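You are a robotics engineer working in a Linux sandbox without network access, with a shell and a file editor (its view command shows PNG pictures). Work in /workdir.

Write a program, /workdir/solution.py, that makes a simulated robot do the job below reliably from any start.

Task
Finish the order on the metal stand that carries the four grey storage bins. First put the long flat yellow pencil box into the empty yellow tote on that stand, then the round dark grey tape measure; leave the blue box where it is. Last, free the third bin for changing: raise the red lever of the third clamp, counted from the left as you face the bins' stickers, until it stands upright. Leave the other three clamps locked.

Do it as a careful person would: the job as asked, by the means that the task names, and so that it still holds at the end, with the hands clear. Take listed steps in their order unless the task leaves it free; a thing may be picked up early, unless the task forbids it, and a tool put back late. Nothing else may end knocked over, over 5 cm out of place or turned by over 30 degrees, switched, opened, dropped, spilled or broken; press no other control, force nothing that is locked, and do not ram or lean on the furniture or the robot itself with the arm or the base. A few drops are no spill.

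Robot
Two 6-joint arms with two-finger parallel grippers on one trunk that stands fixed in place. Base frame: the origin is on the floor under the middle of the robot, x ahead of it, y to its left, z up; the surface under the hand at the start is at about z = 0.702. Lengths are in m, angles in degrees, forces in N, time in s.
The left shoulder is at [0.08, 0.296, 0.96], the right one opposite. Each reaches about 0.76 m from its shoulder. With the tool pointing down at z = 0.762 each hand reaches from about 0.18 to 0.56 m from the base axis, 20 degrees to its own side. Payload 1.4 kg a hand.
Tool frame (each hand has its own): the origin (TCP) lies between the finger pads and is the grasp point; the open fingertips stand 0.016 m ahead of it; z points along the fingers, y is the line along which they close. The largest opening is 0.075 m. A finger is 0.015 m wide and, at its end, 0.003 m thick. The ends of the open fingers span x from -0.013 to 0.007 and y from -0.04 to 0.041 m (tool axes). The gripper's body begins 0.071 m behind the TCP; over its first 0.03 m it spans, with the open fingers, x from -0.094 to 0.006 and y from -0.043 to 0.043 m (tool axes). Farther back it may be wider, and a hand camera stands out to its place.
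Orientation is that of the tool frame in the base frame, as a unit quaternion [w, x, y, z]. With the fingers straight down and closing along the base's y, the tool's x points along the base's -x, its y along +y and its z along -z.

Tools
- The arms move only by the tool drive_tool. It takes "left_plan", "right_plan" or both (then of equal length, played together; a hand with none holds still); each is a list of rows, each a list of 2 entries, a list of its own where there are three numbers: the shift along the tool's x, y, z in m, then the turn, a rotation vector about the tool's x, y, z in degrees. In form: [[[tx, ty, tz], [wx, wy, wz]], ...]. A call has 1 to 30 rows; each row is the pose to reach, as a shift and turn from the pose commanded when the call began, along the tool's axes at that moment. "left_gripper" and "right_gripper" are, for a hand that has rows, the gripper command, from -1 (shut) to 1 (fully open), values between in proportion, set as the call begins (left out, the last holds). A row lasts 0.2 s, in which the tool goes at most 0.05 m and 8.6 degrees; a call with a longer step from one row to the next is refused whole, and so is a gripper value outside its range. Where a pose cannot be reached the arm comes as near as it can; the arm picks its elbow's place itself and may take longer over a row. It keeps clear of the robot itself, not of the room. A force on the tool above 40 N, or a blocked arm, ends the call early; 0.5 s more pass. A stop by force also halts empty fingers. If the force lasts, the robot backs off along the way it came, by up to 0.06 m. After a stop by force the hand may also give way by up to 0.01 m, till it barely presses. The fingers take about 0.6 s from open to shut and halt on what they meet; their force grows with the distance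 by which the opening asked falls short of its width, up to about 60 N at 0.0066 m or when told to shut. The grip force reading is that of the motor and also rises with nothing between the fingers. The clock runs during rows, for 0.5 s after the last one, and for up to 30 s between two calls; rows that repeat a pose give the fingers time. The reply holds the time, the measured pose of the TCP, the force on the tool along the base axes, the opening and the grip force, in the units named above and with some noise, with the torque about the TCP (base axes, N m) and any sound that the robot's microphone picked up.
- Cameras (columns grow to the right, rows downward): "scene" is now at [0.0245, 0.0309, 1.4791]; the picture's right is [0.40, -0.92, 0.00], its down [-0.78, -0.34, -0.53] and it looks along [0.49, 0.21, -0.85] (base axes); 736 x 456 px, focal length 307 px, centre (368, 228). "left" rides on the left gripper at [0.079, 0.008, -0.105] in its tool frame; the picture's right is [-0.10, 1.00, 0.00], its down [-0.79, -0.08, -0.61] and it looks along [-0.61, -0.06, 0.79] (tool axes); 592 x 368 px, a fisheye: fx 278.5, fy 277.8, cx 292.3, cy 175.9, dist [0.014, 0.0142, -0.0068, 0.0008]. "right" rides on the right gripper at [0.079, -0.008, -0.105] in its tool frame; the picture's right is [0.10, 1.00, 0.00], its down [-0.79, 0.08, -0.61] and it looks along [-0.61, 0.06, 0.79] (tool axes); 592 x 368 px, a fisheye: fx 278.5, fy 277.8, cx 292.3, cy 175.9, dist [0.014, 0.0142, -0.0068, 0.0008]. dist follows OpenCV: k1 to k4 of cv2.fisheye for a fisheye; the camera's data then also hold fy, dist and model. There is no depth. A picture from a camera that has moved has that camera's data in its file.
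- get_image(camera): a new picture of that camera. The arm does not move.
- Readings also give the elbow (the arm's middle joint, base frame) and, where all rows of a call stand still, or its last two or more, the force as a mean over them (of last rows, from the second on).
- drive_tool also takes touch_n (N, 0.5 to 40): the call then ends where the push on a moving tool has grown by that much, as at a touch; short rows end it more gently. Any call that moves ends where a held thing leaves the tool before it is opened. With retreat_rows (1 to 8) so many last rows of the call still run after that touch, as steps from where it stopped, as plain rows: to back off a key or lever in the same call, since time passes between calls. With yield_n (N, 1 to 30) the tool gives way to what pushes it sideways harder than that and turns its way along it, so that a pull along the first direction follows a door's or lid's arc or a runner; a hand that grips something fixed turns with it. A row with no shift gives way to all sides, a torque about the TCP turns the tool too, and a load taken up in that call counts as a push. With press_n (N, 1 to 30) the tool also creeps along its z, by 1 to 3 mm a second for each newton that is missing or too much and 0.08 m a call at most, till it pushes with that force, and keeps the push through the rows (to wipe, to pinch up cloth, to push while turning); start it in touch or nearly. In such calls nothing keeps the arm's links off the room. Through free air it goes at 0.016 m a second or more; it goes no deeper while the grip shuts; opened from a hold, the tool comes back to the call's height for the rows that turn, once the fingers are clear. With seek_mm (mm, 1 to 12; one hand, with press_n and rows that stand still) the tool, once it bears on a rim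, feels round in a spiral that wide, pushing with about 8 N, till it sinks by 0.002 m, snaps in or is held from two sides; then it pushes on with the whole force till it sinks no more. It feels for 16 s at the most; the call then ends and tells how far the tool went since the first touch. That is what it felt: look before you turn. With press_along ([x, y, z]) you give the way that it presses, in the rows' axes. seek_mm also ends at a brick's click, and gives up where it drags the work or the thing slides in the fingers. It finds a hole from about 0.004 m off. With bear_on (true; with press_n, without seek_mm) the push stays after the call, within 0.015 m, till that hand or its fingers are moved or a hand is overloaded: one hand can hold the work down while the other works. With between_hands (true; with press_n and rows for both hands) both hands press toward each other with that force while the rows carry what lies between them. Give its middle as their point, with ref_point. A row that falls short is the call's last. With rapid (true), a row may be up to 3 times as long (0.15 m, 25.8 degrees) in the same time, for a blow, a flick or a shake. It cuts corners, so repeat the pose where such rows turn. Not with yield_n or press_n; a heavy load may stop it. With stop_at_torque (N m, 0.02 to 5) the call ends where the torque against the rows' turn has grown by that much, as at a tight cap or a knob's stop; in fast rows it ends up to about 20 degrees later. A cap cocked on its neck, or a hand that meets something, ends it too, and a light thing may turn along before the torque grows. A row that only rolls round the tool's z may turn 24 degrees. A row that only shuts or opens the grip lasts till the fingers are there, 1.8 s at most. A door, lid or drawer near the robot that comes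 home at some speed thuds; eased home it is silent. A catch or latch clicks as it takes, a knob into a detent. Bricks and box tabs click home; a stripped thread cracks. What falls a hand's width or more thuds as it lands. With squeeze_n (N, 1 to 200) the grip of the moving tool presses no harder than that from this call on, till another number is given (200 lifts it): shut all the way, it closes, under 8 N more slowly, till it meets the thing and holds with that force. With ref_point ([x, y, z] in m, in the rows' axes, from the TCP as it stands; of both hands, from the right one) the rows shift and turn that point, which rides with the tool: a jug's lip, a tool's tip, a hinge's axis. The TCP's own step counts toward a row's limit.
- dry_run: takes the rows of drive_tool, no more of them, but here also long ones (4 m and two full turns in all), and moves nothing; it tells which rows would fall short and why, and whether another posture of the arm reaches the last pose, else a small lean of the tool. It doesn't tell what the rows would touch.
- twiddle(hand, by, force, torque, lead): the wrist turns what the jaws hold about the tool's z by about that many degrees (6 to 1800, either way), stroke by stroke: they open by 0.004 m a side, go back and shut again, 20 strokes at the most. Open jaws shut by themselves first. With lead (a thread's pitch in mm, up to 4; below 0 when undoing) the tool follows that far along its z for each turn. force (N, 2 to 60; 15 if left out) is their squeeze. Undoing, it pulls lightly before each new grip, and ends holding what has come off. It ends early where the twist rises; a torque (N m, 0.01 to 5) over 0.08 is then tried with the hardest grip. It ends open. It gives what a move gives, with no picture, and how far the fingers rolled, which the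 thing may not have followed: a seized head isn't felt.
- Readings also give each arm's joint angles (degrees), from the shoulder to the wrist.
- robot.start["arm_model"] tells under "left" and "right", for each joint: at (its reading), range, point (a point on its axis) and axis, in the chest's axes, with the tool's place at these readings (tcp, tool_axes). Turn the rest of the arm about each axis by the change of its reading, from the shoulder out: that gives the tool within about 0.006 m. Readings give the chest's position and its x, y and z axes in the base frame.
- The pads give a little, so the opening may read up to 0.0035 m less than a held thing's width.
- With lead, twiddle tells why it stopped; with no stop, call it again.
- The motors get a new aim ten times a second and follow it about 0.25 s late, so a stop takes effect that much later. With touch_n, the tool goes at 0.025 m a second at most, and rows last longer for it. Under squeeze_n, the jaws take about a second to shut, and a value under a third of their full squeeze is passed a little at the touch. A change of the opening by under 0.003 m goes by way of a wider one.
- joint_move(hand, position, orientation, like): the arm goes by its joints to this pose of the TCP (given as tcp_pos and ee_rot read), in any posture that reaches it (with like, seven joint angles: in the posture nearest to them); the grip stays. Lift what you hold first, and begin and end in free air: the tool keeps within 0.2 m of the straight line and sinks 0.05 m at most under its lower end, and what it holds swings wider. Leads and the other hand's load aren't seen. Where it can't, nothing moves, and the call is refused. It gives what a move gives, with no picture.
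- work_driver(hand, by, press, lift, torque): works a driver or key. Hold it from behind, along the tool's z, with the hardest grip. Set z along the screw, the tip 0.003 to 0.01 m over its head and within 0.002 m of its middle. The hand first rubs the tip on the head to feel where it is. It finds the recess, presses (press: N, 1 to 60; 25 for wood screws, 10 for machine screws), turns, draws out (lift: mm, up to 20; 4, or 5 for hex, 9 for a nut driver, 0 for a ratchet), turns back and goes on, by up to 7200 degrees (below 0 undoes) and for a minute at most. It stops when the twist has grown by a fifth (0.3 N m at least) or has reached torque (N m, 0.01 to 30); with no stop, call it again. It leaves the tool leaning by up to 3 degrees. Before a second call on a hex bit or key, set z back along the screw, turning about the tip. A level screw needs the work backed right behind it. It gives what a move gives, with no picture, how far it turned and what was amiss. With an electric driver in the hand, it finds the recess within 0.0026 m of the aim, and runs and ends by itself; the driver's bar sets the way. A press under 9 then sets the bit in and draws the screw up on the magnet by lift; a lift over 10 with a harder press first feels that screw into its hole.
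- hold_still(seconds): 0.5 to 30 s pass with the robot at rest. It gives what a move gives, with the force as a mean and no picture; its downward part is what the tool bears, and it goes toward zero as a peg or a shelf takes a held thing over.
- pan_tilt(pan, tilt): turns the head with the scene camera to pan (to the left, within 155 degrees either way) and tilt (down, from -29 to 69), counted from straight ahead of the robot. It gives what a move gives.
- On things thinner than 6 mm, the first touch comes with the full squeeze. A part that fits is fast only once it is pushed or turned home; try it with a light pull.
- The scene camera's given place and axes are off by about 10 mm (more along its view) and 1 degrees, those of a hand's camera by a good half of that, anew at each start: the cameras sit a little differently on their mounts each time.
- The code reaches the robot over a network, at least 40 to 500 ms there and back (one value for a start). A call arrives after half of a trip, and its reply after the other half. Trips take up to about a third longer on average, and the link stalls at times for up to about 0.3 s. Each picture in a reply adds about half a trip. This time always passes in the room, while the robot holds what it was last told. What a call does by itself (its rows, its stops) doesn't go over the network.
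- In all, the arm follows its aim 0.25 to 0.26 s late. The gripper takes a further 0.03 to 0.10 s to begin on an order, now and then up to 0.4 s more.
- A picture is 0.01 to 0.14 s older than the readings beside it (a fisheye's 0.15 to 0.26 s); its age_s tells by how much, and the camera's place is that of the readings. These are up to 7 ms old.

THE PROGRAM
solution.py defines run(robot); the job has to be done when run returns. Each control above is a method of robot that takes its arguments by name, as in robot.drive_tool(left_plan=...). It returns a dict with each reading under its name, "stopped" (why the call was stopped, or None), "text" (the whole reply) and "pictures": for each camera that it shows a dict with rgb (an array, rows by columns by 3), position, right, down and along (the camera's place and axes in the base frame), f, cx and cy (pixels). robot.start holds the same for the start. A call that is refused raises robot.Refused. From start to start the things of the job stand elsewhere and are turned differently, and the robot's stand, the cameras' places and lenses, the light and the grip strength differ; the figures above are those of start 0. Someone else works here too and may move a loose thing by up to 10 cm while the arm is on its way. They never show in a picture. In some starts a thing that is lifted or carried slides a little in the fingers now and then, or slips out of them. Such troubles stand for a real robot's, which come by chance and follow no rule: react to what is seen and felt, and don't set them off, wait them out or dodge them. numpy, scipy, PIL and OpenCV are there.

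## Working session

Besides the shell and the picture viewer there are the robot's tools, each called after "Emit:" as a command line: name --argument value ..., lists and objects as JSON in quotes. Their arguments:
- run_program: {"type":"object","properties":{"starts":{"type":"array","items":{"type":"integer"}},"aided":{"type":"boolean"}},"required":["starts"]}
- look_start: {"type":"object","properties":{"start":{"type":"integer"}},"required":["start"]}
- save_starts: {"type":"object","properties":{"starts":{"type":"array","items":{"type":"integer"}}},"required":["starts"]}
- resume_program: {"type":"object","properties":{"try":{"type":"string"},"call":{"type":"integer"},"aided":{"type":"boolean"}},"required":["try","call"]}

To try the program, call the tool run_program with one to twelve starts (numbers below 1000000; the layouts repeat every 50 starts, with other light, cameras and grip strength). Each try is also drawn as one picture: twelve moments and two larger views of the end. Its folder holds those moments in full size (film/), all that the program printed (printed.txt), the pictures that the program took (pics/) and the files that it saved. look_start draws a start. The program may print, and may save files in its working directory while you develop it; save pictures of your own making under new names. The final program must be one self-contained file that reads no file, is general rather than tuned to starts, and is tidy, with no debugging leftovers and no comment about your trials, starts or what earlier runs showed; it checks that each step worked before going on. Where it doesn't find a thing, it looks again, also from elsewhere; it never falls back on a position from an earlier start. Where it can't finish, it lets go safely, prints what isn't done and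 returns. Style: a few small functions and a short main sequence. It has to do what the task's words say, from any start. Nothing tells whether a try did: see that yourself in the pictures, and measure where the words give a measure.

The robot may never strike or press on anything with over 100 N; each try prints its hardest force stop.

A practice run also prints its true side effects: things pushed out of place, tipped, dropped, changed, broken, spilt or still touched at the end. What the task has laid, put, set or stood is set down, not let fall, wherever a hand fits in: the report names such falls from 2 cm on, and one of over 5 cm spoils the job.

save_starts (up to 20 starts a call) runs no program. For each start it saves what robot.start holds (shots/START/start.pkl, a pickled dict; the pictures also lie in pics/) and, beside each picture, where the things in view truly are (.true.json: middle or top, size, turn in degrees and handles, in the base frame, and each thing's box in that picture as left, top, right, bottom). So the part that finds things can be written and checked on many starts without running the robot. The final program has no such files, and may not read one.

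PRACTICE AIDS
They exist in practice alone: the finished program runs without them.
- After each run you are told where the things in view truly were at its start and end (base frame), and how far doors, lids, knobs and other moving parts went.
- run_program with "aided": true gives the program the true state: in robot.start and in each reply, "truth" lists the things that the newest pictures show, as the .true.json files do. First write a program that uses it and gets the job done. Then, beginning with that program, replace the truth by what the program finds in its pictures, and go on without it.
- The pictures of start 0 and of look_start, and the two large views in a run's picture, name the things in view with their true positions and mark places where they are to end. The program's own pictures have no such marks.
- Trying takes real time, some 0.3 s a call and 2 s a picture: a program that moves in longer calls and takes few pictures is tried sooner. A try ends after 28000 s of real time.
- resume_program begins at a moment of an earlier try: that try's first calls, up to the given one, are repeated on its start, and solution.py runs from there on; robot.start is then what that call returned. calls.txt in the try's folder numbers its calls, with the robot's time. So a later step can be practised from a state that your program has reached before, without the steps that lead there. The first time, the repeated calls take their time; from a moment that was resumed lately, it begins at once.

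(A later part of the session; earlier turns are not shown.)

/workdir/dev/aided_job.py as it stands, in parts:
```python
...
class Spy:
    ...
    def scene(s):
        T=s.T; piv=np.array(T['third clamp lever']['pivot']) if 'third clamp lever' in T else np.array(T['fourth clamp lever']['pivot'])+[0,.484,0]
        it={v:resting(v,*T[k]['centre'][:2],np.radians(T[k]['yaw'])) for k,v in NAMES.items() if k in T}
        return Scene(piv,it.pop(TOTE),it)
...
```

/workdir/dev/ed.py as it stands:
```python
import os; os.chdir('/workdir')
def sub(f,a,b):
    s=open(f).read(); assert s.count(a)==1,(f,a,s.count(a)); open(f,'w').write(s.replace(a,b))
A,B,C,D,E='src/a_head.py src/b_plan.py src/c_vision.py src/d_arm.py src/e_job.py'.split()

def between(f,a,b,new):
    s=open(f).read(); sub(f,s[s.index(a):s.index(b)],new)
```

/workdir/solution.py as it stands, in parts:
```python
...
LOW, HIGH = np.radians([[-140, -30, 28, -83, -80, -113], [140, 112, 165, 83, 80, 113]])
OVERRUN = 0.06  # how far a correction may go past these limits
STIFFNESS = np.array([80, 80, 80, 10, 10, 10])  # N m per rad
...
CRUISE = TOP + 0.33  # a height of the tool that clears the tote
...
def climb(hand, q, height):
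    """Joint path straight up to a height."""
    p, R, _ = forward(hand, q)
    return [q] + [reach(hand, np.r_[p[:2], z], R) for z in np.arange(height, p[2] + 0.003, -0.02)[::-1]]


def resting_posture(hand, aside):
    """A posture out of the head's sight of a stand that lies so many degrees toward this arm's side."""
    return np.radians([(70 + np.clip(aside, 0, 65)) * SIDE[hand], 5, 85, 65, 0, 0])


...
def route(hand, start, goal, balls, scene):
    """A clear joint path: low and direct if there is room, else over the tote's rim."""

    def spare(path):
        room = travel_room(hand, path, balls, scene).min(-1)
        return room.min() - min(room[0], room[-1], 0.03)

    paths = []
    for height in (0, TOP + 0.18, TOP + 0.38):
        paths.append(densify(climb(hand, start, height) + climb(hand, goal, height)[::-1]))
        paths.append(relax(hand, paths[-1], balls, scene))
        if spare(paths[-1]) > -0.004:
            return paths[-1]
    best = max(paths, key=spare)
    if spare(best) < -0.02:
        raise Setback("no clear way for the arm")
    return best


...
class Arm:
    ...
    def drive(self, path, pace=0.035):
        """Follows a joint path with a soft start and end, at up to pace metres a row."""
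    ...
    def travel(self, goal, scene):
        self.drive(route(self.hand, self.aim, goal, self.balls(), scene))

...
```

```bash
cd /workdir && cat src/d_arm.py; cat dev/spy.py
```

```text
# ---------------------------------------------------------------- motion

class Arm:
    """One arm: its readings, the posture last commanded (aim), and its moves."""

    def __init__(self, robot, hand):
        self.robot, self.hand = robot, hand
        self.load = None  # the held thing, in the tool frame
        self.note(robot.start)
        self.aim = self.q
        self.mount_score = finger_match(robot.start["pictures"][hand], self.p, self.R)

    def note(self, reply):
        self.p = np.array(reply[f"{self.hand}_tcp_pos"])
        self.R = Rotation.from_quat(np.roll(reply[f"{self.hand}_ee_rot"], -1)).as_matrix()
        self.q = inverse(self.hand, self.p, self.R)
        self.elbow = np.array(reply[f"{self.hand}_elbow"])
        self.gap = reply[f"{self.hand}_finger_gap"]

    def call(self, control, **arguments):
        try:
            reply = control(**arguments)
        except self.robot.Refused as refusal:
            raise Setback(refusal) from None
        self.note(reply)
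        return reply

    def play(self, postures, **options):
        """Plays one row for each posture; a stop, or the loss of the load, is a setback."""
        (p0, R0, _), (p, R, _) = forward(self.hand, self.aim), forward(self.hand, postures)
        rows = np.stack([(p - p0) @ R0, Rotation.from_matrix(R0.T @ R).as_rotvec(degrees=True)], 1)
        reply = self.call(self.robot.drive_tool, **{f"{self.hand}_plan": rows.tolist()}, **options)
        cut_short = reply["stopped"] or "out of reach" in reply["text"]
        self.aim = self.q if cut_short else postures[-1]
        if self.load and (self.gap < self.load.half.min() or "left the tool" in reply["text"]):
            name, self.load = self.load.name, None
            raise Setback(f"the {name} slipped out of the fingers")
        if cut_short:
            raise Setback(reply["stopped"] or f"the {self.hand} arm fell short")

    def drive(self, path, pace=0.035):
        """Follows a joint path with a soft start and end, at up to pace metres a row."""
        path = densify(np.vstack([self.aim, path]))
        p, R, _ = forward(self.hand, path)
        swept = Rotation.from_matrix(np.swapaxes(R[:-1], 1, 2) @ R[1:]).magnitude()
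        along = np.r_[0, np.cumsum(np.maximum(norm(np.diff(p, axis=0)) / pace, swept / 0.13) + 1e-6)]
        count = int(along[-1]) + 3 if along[-1] > 1 else 1
        speed = np.minimum(np.minimum(np.arange(count) + 1, np.arange(count, 0, -1)), 3)
        stops = resample(path, along, np.cumsum(speed) / speed.sum() * along[-1])
        for part in np.array_split(stops, (count + 29) // 30):
            self.play(part)

    def balls(self):
        loads = [self.load, replace(self.load, p=self.load.p + SLIDE * Z)] if self.load else []
        return np.vstack([hand_balls(self.gap), *map(thing_balls, loads)])

    def travel(self, goal, scene):
        self.drive(route(self.hand, self.aim, goal, self.balls(), scene))

    def settle(self, goal, within=0.0015):
        """Moves to the goal and makes up for the lag of the soft joints; gives what is left of it."""
        target = forward(self.hand, goal)[0]
        for _ in range(4):
            if norm(self.p - target) < within and np.abs(goal - self.q)[4:].max() < 0.02:
                break
            self.drive(limited(goal + np.clip(self.aim - self.q, -0.03, 0.03)), 0.015)
        return self.p - target

    def shift(self, by):
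        self.drive(shifted(self.hand, self.aim, np.linspace(0.25, 1, 4)[:, None] * by), 0.015)

    def rise(self, by):
        self.drive(climb(self.hand, self.aim, self.p[2] + by), 0.02)

    def jaws(self, gap, squeeze=40):
        self.play(self.aim[None], squeeze_n=squeeze, **{f"{self.hand}_gripper": min(2 * gap / OPEN - 1, 1)})

    def lag(self):
        """How far the tool stands above its aim."""
        return self.p[2] - forward(self.hand, self.aim)[0][2]

    def lay_down(self):
        """Goes down in small steps until something bears the load, lets go and lifts clear."""
        free = self.lag()
        for _ in range(10):
            self.shift(-0.007 * Z)
            if self.lag() - free > 0.01:
                break
        else:
            raise Setback("nothing bears the load")
        self.shift(0.005 * Z)
        gap, self.load = release_gap(self.load), None
        self.jaws(gap)
        self.rise(0.07)

    def heave(self):
        """Pushes upward a little harder each time, until what holds the tool down gives way."""
        start, height = self.aim, self.p[2]
        heights = forward(self.hand, start + NUDGES)[0][:, 2]
        give = (heights[1:] - heights[0]) / NUDGE / STIFFNESS
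        for newtons in range(2, 22, 2):
            self.play(limited(start + newtons * give)[None])
            if self.p[2] > height + 0.025:
                return
        raise Setback("the lever does not give way")

    def park(self, scene):
        aside = np.degrees(scene.stand.yaw) * SIDE[self.hand]
        rest = waiting_posture(self.hand, scene.stand) if self.load else resting_posture(self.hand, aside)
        if np.abs(self.aim - rest).max() > 0.1:
            self.travel(rest, scene)
            self.anchor()

    def anchor(self):
        """Commands the aim outright, since rows only count from a pose that a stop leaves unknown."""
        p, R, _ = forward(self.hand, self.aim)
        orientation = np.roll(Rotation.from_matrix(R).as_quat(), 1).tolist()
        self.call(self.robot.joint_move, hand=self.hand, position=p.tolist(), orientation=orientation)

    def hide(self, view):
        """Masks the arm and its load in a view of the head's camera."""
        upper = np.linspace(arm_base(self.hand), self.elbow, 7)
        for centre, radius in [*zip(*body(self.hand, self.q, self.balls())), *product(upper, [0.05])]:
            view.hidden |= view.cover(centre + (radius + 0.012) * BALL)

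    def view(self):
        """A picture of the hand's camera, the gripper masked; open fingers show how the camera sits."""
        picture = self.robot.get_image(camera=self.hand)["pictures"][self.hand]
        if self.gap > OPEN - 0.002:
            self.mount_score += finger_match(picture, self.p, self.R)
        view = View(picture, np.r_[MOUNT_SHIFTS[self.mount_score.argmax()], 0, 0, 0])
        palm = self.p + grid((-0.09, 0.007), (-0.062, 0.062), (-0.09, -0.06)) @ self.R.T
        for part in (palm, *finger_lines(self.p, self.R, self.gap)):
            view.hidden |= view.cover(part, 4)
        return view

    def look_at(self, place, scene):
        self.travel(lookout(self.hand, np.r_[place[:2], TOP]), scene)
        view = self.view()
        self.park(scene)
        return view


import pickle,time,traceback,builtins
OUT=[]; LOG=[]; ST={'T':{},'last':None,'tag':''}
def print(*a):
    OUT.append('%5.0f '%ST['last']['time_s']+' '.join(map(str,a)))
    if str(a[0]).startswith(('Setback','Not done','The job')): builtins.print(*a)
np.set_printoptions(precision=3,suppress=True,linewidth=170)
TN={BOX:BOX,TAPE:TAPE,BLUE:'stationery box',TOTE:'spare tote'}
class Spy:
    def __init__(s,r): s.r=r; s.start=r.start; s.Refused=r.Refused; ST['last']=r.start; s.see(r.start)
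    def see(s,rep):
        for t in rep.get('truth',[]): ST['T'][t['name']]=t
    def __getattr__(s,n):
        def f(**k):
            rep=getattr(s.r,n)(**k); s.see(rep)
            if 'left_tcp_pos' in rep: ST['last']=rep
            ex=[l for l in rep['text'].split('\n') if not l.startswith(('left_','right_','chest','head','time_s','taken')) and 'joints allow' not in l and not l.startswith('stops so far')]
            if ex and n in('drive_tool','joint_move'): print('   !',ex)
            if n=='drive_tool':
                h=[a for a in k if a.endswith('plan')][0][:-5]; F=np.array(rep[h+'_ft_force'])
                if norm(F)>22: print('   force',F,[x.name for x in traceback.extract_stack()][-6:-2])
            if n=='get_image':
                tag='/'.join(x.name for x in traceback.extract_stack() if x.name in('get_bearings','survey','tote_stays','extra','pick','set_down','raise_lever','look_at','look_in_tote','calibrate','lever_is_up'))
                LOG.append(dict(tag=tag+' '+ST['tag'],cam=k['camera'],pic=rep['pictures'][k['camera']],T=dict(ST['T']),last={a:b for a,b in ST['last'].items() if a not in('pictures','truth')}))
            return rep
        return f
_locate=locate
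_fit=fit
def fit(view,*a):
    t=_fit(view,*a); view.share=max(view.share,t.share); return t
def locate(view,guesses,*a,**k):
    view.share=0; t=_locate(view,guesses,*a,**k)
    if guesses:
        n=guesses[0].name; tr=ST['T'].get(TN.get(n)); o=f'  #{len(LOG)-1} {LOG[-1]["cam"][0]} {n[:4]} {view.share:.2f}'; odd=t is None
        if t is not None and tr:
            d=(t.p-tr['centre'])*1000; dy=(np.degrees(t.yaw)-tr['yaw']+90)%180-90; odd=norm(d)>9 or abs(dy)>7
            o+=f' d{d.round()} {dy:.0f}'+'*'*int(t.tipped)+f' true {tr["centre"]} {tr["yaw"]} {tr["tilt"]}'
        elif t is not None: o+=f' at {t.p} {np.degrees(t.yaw):.0f} up {-t.R[2,0]:.2f}'+'*'*int(t.tipped)
        if odd or view.bend is not None: print(o+(' NONE' if t is None else ''))
    return t
_plan=plan_move
def plan_move(*a):
    t0=time.process_time(); m=_plan(*a); ST['tag']=m.thing.name
    print('MOVE',m.thing.name,m.hand,'cost %.1f'%m.cost,'shift',m.grip_p[0,0],'lean %.0f bank %.0f'%(np.degrees(np.arcsin(m.grip_R[0,0,2])),np.degrees(m.origin[4])),'from',m.origin[:2],'to',m.goal[:3],'TOTE' if a[1].in_tote(m.goal) else '','%.0fs'%(time.process_time()-t0)); return m
_jaws=Arm.jaws
def jaws(s,g,*a):
    _jaws(s,g,*a)
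    if g==0: print('  gap',s.gap,'grip',ST['last'][s.hand+'_grip_force'],'z %.3f'%s.p[2],'lag',((s.p-forward(s.hand,s.aim)[0])*1000).round())
Arm.jaws=jaws
_settle=Arm.settle
def settle(s,goal,*a):
    tr=[]; _d=s.drive; t=forward(s.hand,goal)[0]
    def d(*x): _d(*x); e=(s.p-t)*1000; tr.append('%.0f/%.0f'%(e@np.cross(Z,np.cross(s.R[:,1],Z)),e[2]))
    s.drive=d
    try: return _settle(s,goal,*a)
    finally: del s.drive; print('     settle',traceback.extract_stack()[-2].name,*tr)
Arm.settle=settle
_heave=Arm.heave
def heave(s):
    tr=[]; _d=s.drive; pv=np.array(ST['T']['third clamp lever']['pivot'])
    def d(*x): tr.append(((s.p+FINGERTIP*s.R[:,2]-pv)*1000).round()); _d(*x)
    s.drive=d
    try: return _heave(s)
    finally: del s.drive; print('  heave',*tr,((s.p+FINGERTIP*s.R[:,2]-pv)*1000).round())
Arm.heave=heave
_anchor=Arm.anchor
def anchor(s):
    t=forward(s.hand,s.aim)[0]; a=s.p-t; _anchor(s); print('     anchor',(a*1000).round(),((s.p-t)*1000).round())
Arm.anchor=anchor
_sh=sight_handle
def sight_handle(arm,pivot):
    h,a=_sh(arm,pivot); print('  HANDLE',h and ((h.p-handle_at(pivot,a).p)*1000).round(),'%.0f'%np.degrees(a),'true',ST['T']['third clamp lever']['now']); return h,a
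_ts=tote_stays
def tote_stays(job):
    r=_ts(job)
    for a in job.arms.values():
        if a.load:
            tr=ST['T'][TN[a.load.name]]; print('     load',((tr['centre']-a.p)@a.R*1000-a.load.p*1000).round(),'tilt',tr['tilt'])
    return r
_run=run
def run(real):
    try: _run(Spy(real))
    finally: open('out.txt','w').write('\n'.join(OUT)+'\n'); pickle.dump(LOG,open('log.pkl','wb')); pickle.dump(PL,open('plays.pkl','wb'))
_pp=plan_push
def plan_push(t,s):
    t0=time.process_time(); h,p=_pp(t,s); print('PUSH',h,t.p,*forward(h,p)[0],forward(h,p)[1][0,:,2],'%.1fs'%(time.process_time()-t0)); return h,p
_run1=run
def run(real):
    for c in ('left','right','scene'):
        if c not in real.start.setdefault('pictures',{}):
            r=real.get_image(camera=c); real.start['pictures'][c]=r['pictures'][c]; real.start['truth']=real.start.get('truth',[])+r['truth']
    _run1(real)

PL=[]; _play=Arm.play
def play(s,post,**o):
    a,q=s.aim,s.q
    try: _play(s,post,**o)
    finally: PL.append(dict(hand=s.hand,aim0=a,q0=q,rows=post,q=s.q,load=bool(s.load),F=ST['last'][s.hand+'_ft_force'],stop=ST['last']['stopped'],t=ST['last']['time_s'],by=[(x.name,x.lineno) for x in traceback.extract_stack()][-6:-1]))
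Arm.play=play

_cal=calibrate_head
def calibrate_head(v):
    m,s=_cal(v); print('CAL',len(v),s and ((s.p-ST['T']['third clamp lever']['pivot'])*1000).round(1),s and round(np.degrees(s.yaw),2)); return m,s
```

```bash
cd /workdir && cat src/e_job.py
```

```text
# ---------------------------------------------------------------- the job

class Job:
    """The robot, its arms, and what has been seen so far."""

    def __init__(self, robot):
        self.robot = robot
        self.arms = {hand: Arm(robot, hand) for hand in ("right", "left")}
        self.scene = Scene()
        self.head_mount = np.zeros(6)
        self.misses = 0  # picks in a row that failed
        self.close_ups = {}  # things that a hand camera saw lying otherwise than the head did

    def head_view(self, pan, tilt):
        """A picture of the head's camera, the robot itself masked."""
        self.robot.pan_tilt(pan=float(pan), tilt=tilt)
        view = View(self.robot.get_image(camera="scene")["pictures"]["scene"], self.head_mount)
        view.hidden |= view.cover(PLATE + PLATE_HALF * grid((-1, 1), (-1, 1), (-1, 1)), 3)
        for arm in self.arms.values():
            arm.hide(view)
        return view

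    def stand_view(self, pan=5):
        return self.head_view(np.degrees(self.scene.stand.yaw) + pan, 52)


def attempt(step, *arguments, tries=3):
    """Repeats a step until it tells that it is done."""
    for _ in range(tries):
        try:
            if step(*arguments):
                return True
        except Setback as trouble:
            print(f"Setback: {trouble}")
    return False


def get_bearings(job):
    """Looks round for the row of clamps: with the arms swung aside, then if need be leaning ahead."""
    views, turns = [], ((100, 50), (55, 62), (10, 33), (5, 52), (-45, 62), (-95, 52))
    for offset in (0, -22, 22):
        for arm in job.arms.values():
            posture = np.radians([0, 24, 55, 78, 0, 0]) if offset else resting_posture(arm.hand, 0)
            arm.drive(climb(arm.hand, arm.aim, CRUISE) + [posture])
            arm.anchor()
        views += [job.head_view(pan + offset, tilt) for pan, tilt in turns]
        job.head_mount, job.scene.stand = calibrate_head(views)
        if job.scene.stand:
            return True
    raise Setback("the row of clamps is not in sight")


def park_arms(job):
    for arm in job.arms.values():
        arm.park(job.scene)
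    return True


def sightings(job, names):
    """What ever more views show: the head's, then the hands' into the tote, past it and by the plate."""
    scene, stand = job.scene, job.scene.stand
    for pan in (5, -30):
        yield find_things(job.stand_view(pan), stand, names)
    if not scene.tote:
        raise Setback("the tote is not in sight")
    free = sorted((arm for arm in job.arms.values() if not arm.load),
                  key=lambda arm: norm(arm_base(arm.hand) - scene.tote.p))
    yield find_in_tote(free[0].look_at(scene.tote.p, scene), scene, {BOX, TAPE} & set(names))
    for arm in free:
        past_tote = scene.tote.p + stand.R @ (0.05, 0.2 * SIDE[arm.hand], 0)
        by_plate = stand.at(stand.local(arm_base(arm.hand)) * Y - 0.5 * PIVOT_TO_EDGE * X)
        for place in (past_tote, by_plate):
            yield find_things(arm.look_at(place, scene), stand, names)


def tote_stays(job):
    """Whether the tote still stands where it was seen."""
    known = job.scene.tote
    tote = locate(job.stand_view(), ways_to_lie(TOTE, [known.p], known.yaw), 0.11, ON_STAND)
    return bool(tote) and norm(corners(tote) - corners(known)).max() < 0.025


def certainty(thing):
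    """From 0 for a thing not seen to 1 for one that there is no mistaking."""
    return 0 if not thing else 1 if thing.name in (TOTE, BLUE) else min(thing.share / 0.6, 1)


def as_seen_close(thing, close_up):
    """The thing, but turned as a hand's camera has just seen it at the same place."""
    if not close_up or norm(close_up.p - thing.p) > 0.05:
        return thing
    return replace(close_up, p=np.r_[thing.p[:2], TOP + close_up.half[2]], R=turn("Z", close_up.yaw))


def survey(job):
    """Finds the tote and the loose things afresh.

    Packed things are looked for only if the tote has moved. The blue box, once seen, is not
    searched for: it counts as still there unless it shows elsewhere.
    """
    park_arms(job)
    scene = job.scene
    found = {name: thing for name, thing in scene.items.items() if scene.in_tote(thing.p)}
    if found and not tote_stays(job):
        found = {}
    known = [*found, *(arm.load.name for arm in job.arms.values() if arm.load)]
    names = [name for name in (TOTE, BLUE, BOX, TAPE) if name not in known]
    blue = {name: thing for name, thing in scene.items.items() if name == BLUE}
    for things in sightings(job, names):
        found |= {name: max(found.get(name), thing, key=certainty) for name, thing in things.items()}
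        scene.tote = found.get(TOTE, scene.tote)
        if all(certainty((blue | found).get(name)) == 1 for name in names):
            break
    scene.items = {name: as_seen_close(thing, job.close_ups.pop(name, None))
                   for name, thing in (blue | found).items() if name != TOTE}


def pick(job, arm, move):
    """Goes down over the thing, sighting it twice on the way, then grips and lifts it."""
    thing, (p, R) = move.thing, move.pose(move.origin)
    to_top = (thing.p[2] + thing.half[2] + tips_below(R, OPEN) - p[2]) * Z

    def posture(seen, lift):
        return reach(arm.hand, seen.p + seen.R @ thing.R.T @ (p - thing.p) + lift,
                     turn("Z", seen.yaw - thing.yaw) @ R)

    arm.jaws(OPEN)
    arm.travel(posture(thing, to_top + 0.04 * Z), job.scene)
    seen = locate(arm.view(), ways_to_lie(thing.name, [thing.p], thing.yaw), 0.045, BY_HAND)
    if seen and (seen.tipped != thing.tipped or np.cos(seen.yaw - thing.yaw) < 0.95):
        job.close_ups[thing.name], seen = seen, None
    if seen:
        arm.settle(posture(seen, to_top + 0.014 * Z), 0.003)
        seen = locate(arm.view(), [seen], 0.015, BY_HAND)
    if not seen:
        raise Setback(f"the {thing.name} does not lie as it was seen")
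    for above_top in (0.005, -0.003):
        arm.settle(posture(seen, to_top + above_top * Z))
    if arm.settle(posture(seen, 0), 0.004)[2] > 0.01:
        raise Setback(f"the fingers did not get round the {thing.name}")
    arm.jaws(0, SQUEEZE[thing.name])
    if abs(arm.gap - 2 * thing.half[1]) > 0.01:
        raise Setback(f"no good grip on the {thing.name}")
    del job.scene.items[thing.name]
    arm.load = replace(thing, p=-move.grip_p[0] @ move.grip_R[0], R=move.grip_R[0].T)
    arm.rise(0.06)


def set_down(job, arm, move, spot):
    """Takes the load to a spot, with an eye on the tote, lowers it until it bears and lets go."""
    thing, (p, R) = move.thing, move.pose(spot)
    for height in [CRUISE, p[2] + 0.06][not job.scene.in_tote(spot):]:
        if not tote_stays(job):
            raise Setback("the tote is not where it was seen")
        arm.travel(reach(arm.hand, np.r_[p[:2], height], R), job.scene)
    if norm(arm.settle(reach(arm.hand, p + 0.025 * Z, R), 0.003)) > 0.022:
        raise Setback(f"something is in the way of the {thing.name}")
    arm.lay_down()
    laid = replace(thing, p=spot[:3] + thing.half[2] * Z, R=turn("Z", spot[3]))
    seen = locate(arm.view(), [laid], 0.04, BY_HAND)
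    if not seen:
        raise Setback(f"the {thing.name} does not show where it was set down")
    job.scene.items[thing.name] = seen


def give_up(job, arm, move):
    """Ends a carry that went wrong: the hand lifts clear and puts any load back on the stand."""
    if not arm.load:
        arm.jaws(max(arm.gap, release_gap(move.thing)))
    arm.rise(CRUISE - arm.p[2] if job.scene.in_tote(arm.p) else 0.06)
    if arm.load:
        survey(job)
        set_down(job, arm, move, resting_spot(move, job.scene))
    return True


def let_go(arm):
    """The last resort: lowers any load on the spot until it bears."""
    if arm.load:
        arm.shift((TOP + 0.06 - arm.p[2]) * Z)
        arm.lay_down()
    return True


def carry(job, move):
    """One pick and set-down; after a setback the hand ends empty."""
    arm = job.arms[move.hand]
    try:
        job.misses += 1
        pick(job, arm, move)
        job.misses = 0
        set_down(job, arm, move, move.goal)
    except Setback:
        job.scene.mishaps.append(inverse(arm.hand, *move.pose(move.goal if arm.load else move.origin)))
        if not attempt(give_up, job, arm, move):
            attempt(let_go, arm)
        raise


def push_free(job, thing):
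    """Pushes a thing that cannot be gripped where it lies into the open."""
    job.misses = 0
    hand, path = plan_push(thing, job.scene)
    arm = job.arms[hand]
    arm.jaws(0)
    arm.travel(climb(hand, path.mean(0), TOP + 0.13)[-1], job.scene)
    seen = locate(arm.view(), [thing], 0.03, BY_HAND)
    if seen:
        path = shifted(hand, path, (seen.p - thing.p) * (1, 1, 0))
    arm.drive(climb(hand, path[0], TOP + 0.11)[::-1], 0.015)
    if arm.settle(path[0], 0.004)[2] < 0.015:
        arm.drive(path, 0.008)
        arm.drive(path[0] + 0.75 * (path[1] - path[0]))
    arm.rise(0.08)


def pack(job, name, later=None):
    """Brings the named thing one carry nearer to the tote; true once it lies in there."""
    survey(job)
    if name not in job.scene.items:
        raise Setback(f"the {name} is nowhere to be seen")
    if job.scene.in_tote(job.scene.items[name].p):
        return True
    move = plan_move(name, job.scene, later)
    if np.isfinite(move.cost) and job.misses < 3:
        carry(job, move)
    else:
        push_free(job, move.thing)
    return False


def sight_handle(arm, stand):
    """The third clamp's handle as the hand's camera shows it, and the angle it is raised by."""
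    guesses = [handle_at(stand, angle) for angle in np.radians(range(0, 101, 20))]
    handle = locate(arm.view(), guesses, 0.03, BY_HAND)
    if not handle:
        return None, 0.0
    x, _, z = stand.local(handle.p)
    return handle, np.arctan2(z, -x) - LEVER_REST


def raise_lever(job):
    """Lifts the third clamp's handle on the shut fingertips; true if it then stands upright."""
    survey(job)
    stand = job.scene.stand
    strokes = {hand: plan_stroke(hand, job.scene) for hand in job.arms}
    arm = job.arms[min(strokes, key=lambda hand: strokes[hand][1])]
    path = strokes[arm.hand][0]
    if path is None:
        raise Setback("no hand gets at the third lever")
    arm.jaws(0)
    arm.travel(climb(arm.hand, path[0], TOP + 0.12)[-1], job.scene)
    handle, angle = sight_handle(arm, stand)
    if angle > UPRIGHT:
        return True
    if handle and angle < 0.4:
        path = shifted(arm.hand, path, handle.p - handle_at(stand).p)
    arm.settle(path[0])
    arm.drive(path[1:3], 0.01)
    arm.heave()
    arm.drive(path[norm(forward(arm.hand, path)[0] - arm.p).argmin():], 0.01)
    arm.shift(stand.R @ (-0.05, 0.02 * stand.side_of(arm.hand), 0.01))
    return sight_handle(arm, stand)[1] > UPRIGHT


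def run(robot):
    job = Job(robot)
    steps = [("find the stand's clamps", lambda: attempt(get_bearings, job)),
             (f"put the {BOX} into the tote", lambda: attempt(pack, job, BOX, TAPE, tries=20)),
             (f"put the {TAPE} into the tote", lambda: attempt(pack, job, TAPE, tries=20)),
             ("raise the third clamp's lever", lambda: attempt(raise_lever, job, tries=5))]
    while steps and steps[0][1]():
        del steps[0]
    if job.scene.tote:
        attempt(park_arms, job)
    print("Not done: " + "; ".join(what for what, _ in steps) if steps else "The job is done.")
```

```bash
cd /workdir && cat src/[a-e]_*.py dev/spy.py > solution.py && python -c "import ast;ast.parse(open('solution.py').read())" && ls runs | tail -15
```

```text
032_start45
032_start46
032_start47
032_start48
032_start49
033_start41
033_start46
035_start41
036_start41
037_start102
037_start144
037_start41
037_start44
037_start46
037_start94
```

Emit:
run_program --starts '[44,94,144,41]' --aided true

```text
start 44: the program crashed; ended at 47 s after 32 calls; force stops 0; side effects: none; picture: runs/038_start44/film.png
truly, at the start (base frame, m): pencil box middle [0.349, -0.465, 0.714], turned 109.0 degrees; spare tote middle [0.556, -0.099, 0.822], turned -23.0 degrees; tape measure middle [0.3, -0.245, 0.735], turned 76.0 degrees; third clamp lever middle [0.436, -0.468, 0.743], turned to -0.0 degrees (shut 0.0, open 100.0); stationery box middle [0.167, -0.498, 0.724], turned -135.0 degrees; third clamp plunger middle [0.512, -0.544, 0.73], slid to 0.0004 (shut -0.001, open 0.024); third clamp tip middle [0.544, -0.575, 0.73], slid to 0.002 (shut 0.0, open 0.005)
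truly, at the end (base frame, m): pencil box middle [0.349, -0.465, 0.714], turned 109.0 degrees; spare tote middle [0.556, -0.099, 0.822], turned -23.0 degrees; tape measure middle [0.3, -0.245, 0.735], turned 76.0 degrees; third clamp lever middle [0.436, -0.468, 0.743], turned to -0.0 degrees (shut 0.0, open 100.0); third clamp plunger middle [0.512, -0.544, 0.73], slid to 0.0004 (shut -0.001, open 0.024); third clamp tip middle [0.544, -0.575, 0.73], slid to 0.002 (shut 0.0, open 0.005)
truly, parts that move: third clamp lever turns from 0 (shut) to 100 (open) degrees: -0 at the start, -0 to -0 on the way, -0 at the end; third clamp plunger slides from -1 (shut) to 24 (open) mm: 0.4 at the start, 0.4 to 0.4 on the way, 0.4 at the end; third clamp tip slides from 0 (shut) to 5 (open) mm: 2 at the start, 2 to 2 on the way, 2 at the end; fourth clamp lever turns from 0 (shut) to 100 (open) degrees: -0 at the start, -0 to -0 on the way, -0 at the end
ine 413, in _minimize_lbfgsb
    sf = _prepare_scalar_function(fun, x0, jac=jac, args=args, epsilon=eps,
                                  bounds=bounds,
                                  finite_diff_rel_step=finite_diff_rel_step,
                                  workers=workers)
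    sf = ScalarFunction(fun, x0, args, grad, hess,
                        finite_diff_rel_step, bounds, epsilon=epsilon,
                        workers=workers)
    self._update_fun()
    ~~~~~~~~~~~~~~~~^^
    fx = self._wrapped_fun(self.x)
    fx = self.f(np.copy(x), *self.args)
    self._compute_if_needed(x, *args)
    ~~~~~~~~~~~~~~~~~~~~~~~^^^^^^^^^^
    fg = self.fun(x, *args)
  File "solution.py", line 340, in cost
    lack = np.maximum(ROOM + 0.01 - travel_room(hand, q + NUDGES[:, None], balls, scene), 0)
                                    ~~~~~~~~~~~^^^^^^^^^^^^^^^^^^^^^^^^^^^^^^^^^^^^^^^^^
  File "solution.py", line 329, in travel_room
    return np.minimum(clearance(points, radii, scene), 1.5 * (points[..., 2] - radii - TOP))
                      ~~~~~~~~~^^^^^^^^^^^^^^^^^^^^^^
  File "solution.py", line 253, in clearance
    wall, over = outside_tote(points, scene.tote), z - 2 * scene.tote.half[2]
                 ~~~~~~~~~~~~^^^^^^^^^^^^^^^^^^^^
  File "solution.py", line 242, in outside_tote
    inset = np.clip(1 - (points[..., 2:] - TOP) / (2 * tote.half[2]), 0, 1) * TOTE_TAPER
                                                       ^^^^^^^^^
AttributeError: 'NoneType' object has no attribute 'half'

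start 94: the program crashed; ended at 52 s after 32 calls; force stops 0; side effects: none; picture: runs/038_start94/film.png
truly, at the start (base frame, m): pencil box middle [0.349, -0.465, 0.714], turned 109.0 degrees; spare tote middle [0.556, -0.099, 0.822], turned -23.0 degrees; tape measure middle [0.3, -0.245, 0.735], turned 76.0 degrees; third clamp lever middle [0.436, -0.468, 0.743], turned to -0.0 degrees (shut 0.0, open 100.0); stationery box middle [0.167, -0.498, 0.724], turned -135.0 degrees; third clamp plunger middle [0.512, -0.544, 0.73], slid to 0.0004 (shut -0.001, open 0.024); third clamp tip middle [0.544, -0.575, 0.73], slid to 0.002 (shut 0.0, open 0.005)
truly, at the end (base frame, m): pencil box middle [0.349, -0.465, 0.714], turned 109.0 degrees; spare tote middle [0.556, -0.099, 0.822], turned -23.0 degrees; third clamp lever middle [0.436, -0.468, 0.743], turned to -0.0 degrees (shut 0.0, open 100.0); third clamp plunger middle [0.512, -0.544, 0.73], slid to 0.0004 (shut -0.001, open 0.024); third clamp tip middle [0.544, -0.575, 0.73], slid to 0.002 (shut 0.0, open 0.005)
truly, parts that move: third clamp lever turns from 0 (shut) to 100 (open) degrees: -0 at the start, -0 to -0 on the way, -0 at the end; third clamp plunger slides from -1 (shut) to 24 (open) mm: 0.4 at the start, 0.4 to 0.4 on the way, 0.4 at the end; third clamp tip slides from 0 (shut) to 5 (open) mm: 2 at the start, 2 to 2 on the way, 2 at the end; fourth clamp lever turns from 0 (shut) to 100 (open) degrees: -0 at the start, -0 to -0 on the way, -0 at the end
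ine 413, in _minimize_lbfgsb
    sf = _prepare_scalar_function(fun, x0, jac=jac, args=args, epsilon=eps,
                                  bounds=bounds,
                                  finite_diff_rel_step=finite_diff_rel_step,
                                  workers=workers)
    sf = ScalarFunction(fun, x0, args, grad, hess,
                        finite_diff_rel_step, bounds, epsilon=epsilon,
                        workers=workers)
    self._update_fun()
    ~~~~~~~~~~~~~~~~^^
    fx = self._wrapped_fun(self.x)
    fx = self.f(np.copy(x), *self.args)
    self._compute_if_needed(x, *args)
    ~~~~~~~~~~~~~~~~~~~~~~~^^^^^^^^^^
    fg = self.fun(x, *args)
  File "solution.py", line 340, in cost
    lack = np.maximum(ROOM + 0.01 - travel_room(hand, q + NUDGES[:, None], balls, scene), 0)
                                    ~~~~~~~~~~~^^^^^^^^^^^^^^^^^^^^^^^^^^^^^^^^^^^^^^^^^
  File "solution.py", line 329, in travel_room
    return np.minimum(clearance(points, radii, scene), 1.5 * (points[..., 2] - radii - TOP))
                      ~~~~~~~~~^^^^^^^^^^^^^^^^^^^^^^
  File "solution.py", line 253, in clearance
    wall, over = outside_tote(points, scene.tote), z - 2 * scene.tote.half[2]
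                 ~~~~~~~~~~~~^^^^^^^^^^^^^^^^^^^^
  File "solution.py", line 242, in outside_tote
    inset = np.clip(1 - (points[..., 2:] - TOP) / (2 * tote.half[2]), 0, 1) * TOTE_TAPER
                                                       ^^^^^^^^^
AttributeError: 'NoneType' object has no attribute 'half'

start 144: the program crashed; ended at 57 s after 32 calls; force stops 0; side effects: none; picture: runs/038_start144/film.png
truly, at the start (base frame, m): pencil box middle [0.349, -0.465, 0.714], turned 109.0 degrees; spare tote middle [0.556, -0.099, 0.822], turned -23.0 degrees; tape measure middle [0.3, -0.245, 0.735], turned 76.0 degrees; third clamp lever middle [0.436, -0.468, 0.743], turned to -0.0 degrees (shut 0.0, open 100.0); stationery box middle [0.167, -0.498, 0.724], turned -135.0 degrees; third clamp plunger middle [0.512, -0.544, 0.73], slid to 0.0004 (shut -0.001, open 0.024); third clamp tip middle [0.544, -0.575, 0.73], slid to 0.002 (shut 0.0, open 0.005)
truly, at the end (base frame, m): pencil box middle [0.349, -0.465, 0.714], turned 109.0 degrees; spare tote middle [0.556, -0.099, 0.822], turned -23.0 degrees; tape measure middle [0.3, -0.245, 0.735], turned 76.0 degrees; third clamp lever middle [0.436, -0.468, 0.743], turned to -0.0 degrees (shut 0.0, open 100.0); third clamp plunger middle [0.512, -0.544, 0.73], slid to 0.0004 (shut -0.001, open 0.024); third clamp tip middle [0.544, -0.575, 0.73], slid to 0.002 (shut 0.0, open 0.005)
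truly, parts that move: third clamp lever turns from 0 (shut) to 100 (open) degrees: -0 at the start, -0 to -0 on the way, -0 at the end; third clamp plunger slides from -1 (shut) to 24 (open) mm: 0.4 at the start, 0.4 to 0.4 on the way, 0.4 at the end; third clamp tip slides from 0 (shut) to 5 (open) mm: 2 at the start, 2 to 2 on the way, 2 at the end; fourth clamp lever turns from 0 (shut) to 100 (open) degrees: -0 at the start, -0 to -0 on the way, -0 at the end; fourth clamp plunger slides from -1 (shut) to 24 (open) mm: 0.4 at the start, 0.4 to 0.4 on the way, 0.4 at the end
ine 413, in _minimize_lbfgsb
    sf = _prepare_scalar_function(fun, x0, jac=jac, args=args, epsilon=eps,
                                  bounds=bounds,
                                  finite_diff_rel_step=finite_diff_rel_step,
                                  workers=workers)
    sf = ScalarFunction(fun, x0, args, grad, hess,
                        finite_diff_rel_step, bounds, epsilon=epsilon,
                        workers=workers)
    self._update_fun()
    ~~~~~~~~~~~~~~~~^^
    fx = self._wrapped_fun(self.x)
    fx = self.f(np.copy(x), *self.args)
    self._compute_if_needed(x, *args)
    ~~~~~~~~~~~~~~~~~~~~~~~^^^^^^^^^^
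    fg = self.fun(x, *args)
  File "solution.py", line 340, in cost
    lack = np.maximum(ROOM + 0.01 - travel_room(hand, q + NUDGES[:, None], balls, scene), 0)
                                    ~~~~~~~~~~~^^^^^^^^^^^^^^^^^^^^^^^^^^^^^^^^^^^^^^^^^
  File "solution.py", line 329, in travel_room
    return np.minimum(clearance(points, radii, scene), 1.5 * (points[..., 2] - radii - TOP))
                      ~~~~~~~~~^^^^^^^^^^^^^^^^^^^^^^
  File "solution.py", line 253, in clearance
    wall, over = outside_tote(points, scene.tote), z - 2 * scene.tote.half[2]
                 ~~~~~~~~~~~~^^^^^^^^^^^^^^^^^^^^
  File "solution.py", line 242, in outside_tote
    inset = np.clip(1 - (points[..., 2:] - TOP) / (2 * tote.half[2]), 0, 1) * TOTE_TAPER
                                                       ^^^^^^^^^
AttributeError: 'NoneType' object has no attribute 'half'

start 41: the program ran to its end; ended at 190 s after 119 calls; force stops 0; side effects: none; picture: runs/038_start41/film.png
truly, at the start (base frame, m): pencil box middle [0.397, -0.218, 0.714], turned -156.0 degrees; spare tote middle [0.471, 0.105, 0.822], turned -81.0 degrees; tape measure middle [0.377, -0.101, 0.735], turned 58.0 degrees; third clamp lever middle [0.59, -0.072, 0.743], turned to -0.0 degrees (shut 0.0, open 100.0); stationery box middle [0.372, -0.37, 0.724], turned -90.0 degrees; second clamp lever middle [0.59, 0.404, 0.743], turned to -0.0 degrees (shut 0.0, open 100.0); fourth clamp lever middle [0.59, -0.556, 0.743], turned to -0.0 degrees (shut 0.0, open 100.0); second clamp plunger middle [0.697, 0.404, 0.73], slid to 0.0004 (shut -0.001, open 0.024); second clamp tip middle [0.741, 0.404, 0.73], slid to 0.002 (shut 0.0, open 0.005); third clamp plunger middle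 [0.697, -0.072, 0.73], slid to 0.0004 (shut -0.001, open 0.024); fourth clamp plunger middle [0.697, -0.556, 0.73], slid to 0.0004 (shut -0.001, open 0.024); third clamp tip middle [0.741, -0.072, 0.73], slid to 0.002 (shut 0.0, open 0.005)
truly, at the end (base frame, m): pencil box middle [0.493, 0.123, 0.718], turned 175.0 degrees; spare tote middle [0.471, 0.105, 0.822], turned -81.0 degrees; tape measure middle [0.397, 0.043, 0.739], turned -123.0 degrees; third clamp lever middle [0.673, -0.072, 0.787], turned to 99.3 degrees (shut 0.0, open 100.0)
truly, parts that move: third clamp lever turns from 0 (shut) to 100 (open) degrees: -0 at the start, -0 to 99.3 on the way, 99.3 at the end; second clamp lever turns from 0 (shut) to 100 (open) degrees: -0 at the start, -0 to -0 on the way, -0 at the end; fourth clamp lever turns from 0 (shut) to 100 (open) degrees: -0 at the start, -0 to -0 on the way, -0 at the end; second clamp plunger slides from -1 (shut) to 24 (open) mm: 0.4 at the start, 0.4 to 0.4 on the way, 0.4 at the end; second clamp tip slides from 0 (shut) to 5 (open) mm: 2 at the start, 2 to 2 on the way, 2 at the end; third clamp plunger slides from -1 (shut) to 24 (open) mm: 0.4 at the start, 0.4 to 21.8 on the way, 21.8 at the end; fourth clamp plunger slides from -1 (shut) to 24 (open) mm: 0.4 at the start, 0.4 to 0.4 on the way, 0.4 at the end; third clamp tip slides from 0 (shut) to 5 (open) mm: 2 at the start, -0 to 2.1 on the way, -0 at the end
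The job is done.
```

```bash
cd /workdir && python - <<'EOF'
exec(open('/workdir/dev/ed.py').read())
sub(B,'''    """A clear joint path: low and direct if there is room, else over the tote's rim."""

    def spare''','''    """A clear joint path: low and direct if there is known to be room, else over the tote's rim."""
    if not scene.tote:
        return climb(hand, start, CRUISE) + [goal]

    def spare''')
sub(E,'''            posture = np.radians([0, 24, 55, 78, 0, 0]) if offset else resting_posture(arm.hand, 0)
            arm.drive(climb(arm.hand, arm.aim, CRUISE) + [posture])
''','''            arm.travel(LEANING if offset else resting_posture(arm.hand, 0), job.scene)
''')
sub(A,'''OVERRUN = 0.06''','''LEANING = np.radians([0, 24, 55, 78, 0, 0])  # a posture that frees the head's view to the sides
OVERRUN = 0.06''')
EOF
cat src/[a-e]_*.py dev/spy.py > solution.py; cat runs/038_start44/out.txt; cat runs/038_start94/out.txt runs/038_start144/out.txt
```

```text
    6      anchor [ 0.  4. -0.] [ 0.  4. -1.]
   11      anchor [ 0. -1. -2.] [ 0. -1. -2.]
   23 CAL 6 None None
   29      anchor [-1.  1.  2.] [-1.  0.  2.]
   34      anchor [-0.  0.  1.] [-0.  0.  1.]
   47 CAL 12 [2.1 1.2 0. ] -44.99
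    6      anchor [-1.  3. -1.] [-1.  3. -1.]
   12      anchor [ 2. -0. -2.] [ 2. -0. -2.]
   26 CAL 6 None None
   32      anchor [-0. -1.  1.] [-0. -0.  1.]
   36      anchor [-1.  1.  1.] [-1.  1.  2.]
   51 CAL 12 [-0.6  1.1  0. ] -45.04
    6      anchor [ 0.  4. -0.] [-0.  3. -0.]
   12      anchor [ 0.  0. -3.] [ 0.  0. -3.]
   28 CAL 6 None None
   34      anchor [-1. -1.  1.] [-1. -0.  1.]
   39      anchor [0. 1. 3.] [0. 1. 2.]
   56 CAL 12 [ 1.1 -0.3  0. ] -45.17
```

Emit:
run_program --starts '[44,94,144]' --aided true

```text
start 44: the program ran to its end; ended at 221 s after 134 calls; force stops 0; side effects: none; picture: runs/039_start44/film.png
truly, at the start (base frame, m): pencil box middle [0.349, -0.465, 0.714], turned 109.0 degrees; spare tote middle [0.556, -0.099, 0.822], turned -23.0 degrees; tape measure middle [0.3, -0.245, 0.735], turned 76.0 degrees; third clamp lever middle [0.436, -0.468, 0.743], turned to -0.0 degrees (shut 0.0, open 100.0); stationery box middle [0.167, -0.498, 0.724], turned -135.0 degrees; third clamp plunger middle [0.512, -0.544, 0.73], slid to 0.0004 (shut -0.001, open 0.024); third clamp tip middle [0.544, -0.575, 0.73], slid to 0.002 (shut 0.0, open 0.005)
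truly, at the end (base frame, m): spare tote middle [0.556, -0.099, 0.822], turned -23.0 degrees; tape measure middle [0.567, -0.176, 0.739], turned -66.0 degrees; third clamp lever middle [0.495, -0.527, 0.787], turned to 99.3 degrees (shut 0.0, open 100.0); fourth clamp lever middle [0.095, -0.81, 0.743], turned to -0.0 degrees (shut 0.0, open 100.0); stationery box middle [0.167, -0.498, 0.724], turned -135.0 degrees
truly, parts that move: third clamp lever turns from 0 (shut) to 100 (open) degrees: -0 at the start, -0 to 99.5 on the way, 99.3 at the end; third clamp plunger slides from -1 (shut) to 24 (open) mm: 0.4 at the start, 0.3 to 21.9 on the way, 21.8 at the end; third clamp tip slides from 0 (shut) to 5 (open) mm: 2 at the start, 0 to 2.1 on the way, -0 at the end; fourth clamp lever turns from 0 (shut) to 100 (open) degrees: -0 at the start, -0 to -0 on the way, -0 at the end; fourth clamp plunger slides from -1 (shut) to 24 (open) mm: 0.4 at the start, 0.4 to 0.4 on the way, 0.4 at the end
The job is done.

start 94: the program ran to its end; ended at 236 s after 133 calls; force stops 0; side effects: none; picture: runs/039_start94/film.png
truly, at the start (base frame, m): pencil box middle [0.349, -0.465, 0.714], turned 109.0 degrees; spare tote middle [0.556, -0.099, 0.822], turned -23.0 degrees; tape measure middle [0.3, -0.245, 0.735], turned 76.0 degrees; third clamp lever middle [0.436, -0.468, 0.743], turned to -0.0 degrees (shut 0.0, open 100.0); stationery box middle [0.167, -0.498, 0.724], turned -135.0 degrees; third clamp plunger middle [0.512, -0.544, 0.73], slid to 0.0004 (shut -0.001, open 0.024); third clamp tip middle [0.544, -0.575, 0.73], slid to 0.002 (shut 0.0, open 0.005)
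truly, at the end (base frame, m): spare tote middle [0.556, -0.099, 0.822], turned -23.0 degrees; tape measure middle [0.564, -0.172, 0.739], turned -66.0 degrees; third clamp lever middle [0.495, -0.527, 0.787], turned to 99.2 degrees (shut 0.0, open 100.0); fourth clamp lever middle [0.095, -0.81, 0.743], turned to -0.0 degrees (shut 0.0, open 100.0); stationery box middle [0.167, -0.498, 0.724], turned -135.0 degrees
truly, parts that move: third clamp lever turns from 0 (shut) to 100 (open) degrees: -0 at the start, -0 to 99.2 on the way, 99.2 at the end; third clamp plunger slides from -1 (shut) to 24 (open) mm: 0.4 at the start, 0.4 to 21.7 on the way, 21.7 at the end; third clamp tip slides from 0 (shut) to 5 (open) mm: 2 at the start, -0 to 2 on the way, -0 at the end; fourth clamp lever turns from 0 (shut) to 100 (open) degrees: -0 at the start, -0 to -0 on the way, -0 at the end; fourth clamp plunger slides from -1 (shut) to 24 (open) mm: 0.4 at the start, 0.4 to 0.4 on the way, 0.4 at the end; fourth clamp tip slides from 0 (shut) to 5 (open) mm: 2 at the start, 2 to 2 on the way, 2 at the end
The job is done.

start 144: the program ran to its end; ended at 255 s after 133 calls; force stops 0; side effects: none; picture: runs/039_start144/film.png
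truly, at the start (base frame, m): pencil box middle [0.349, -0.465, 0.714], turned 109.0 degrees; spare tote middle [0.556, -0.099, 0.822], turned -23.0 degrees; tape measure middle [0.3, -0.245, 0.735], turned 76.0 degrees; third clamp lever middle [0.436, -0.468, 0.743], turned to -0.0 degrees (shut 0.0, open 100.0); stationery box middle [0.167, -0.498, 0.724], turned -135.0 degrees; third clamp plunger middle [0.512, -0.544, 0.73], slid to 0.0004 (shut -0.001, open 0.024); third clamp tip middle [0.544, -0.575, 0.73], slid to 0.002 (shut 0.0, open 0.005)
truly, at the end (base frame, m): spare tote middle [0.556, -0.099, 0.822], turned -23.0 degrees; tape measure middle [0.569, -0.182, 0.739], turned -67.0 degrees; third clamp lever middle [0.495, -0.527, 0.787], turned to 99.3 degrees (shut 0.0, open 100.0); fourth clamp lever middle [0.095, -0.81, 0.743], turned to -0.0 degrees (shut 0.0, open 100.0); stationery box middle [0.167, -0.498, 0.724], turned -135.0 degrees
truly, parts that move: third clamp lever turns from 0 (shut) to 100 (open) degrees: -0 at the start, -0 to 99.3 on the way, 99.3 at the end; third clamp plunger slides from -1 (shut) to 24 (open) mm: 0.4 at the start, 0.3 to 21.8 on the way, 21.8 at the end; third clamp tip slides from 0 (shut) to 5 (open) mm: 2 at the start, -0 to 2.1 on the way, -0 at the end; fourth clamp lever turns from 0 (shut) to 100 (open) degrees: -0 at the start, -0 to -0 on the way, -0 at the end; fourth clamp plunger slides from -1 (shut) to 24 (open) mm: 0.4 at the start, 0.4 to 0.4 on the way, 0.4 at the end
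The job is done.
```

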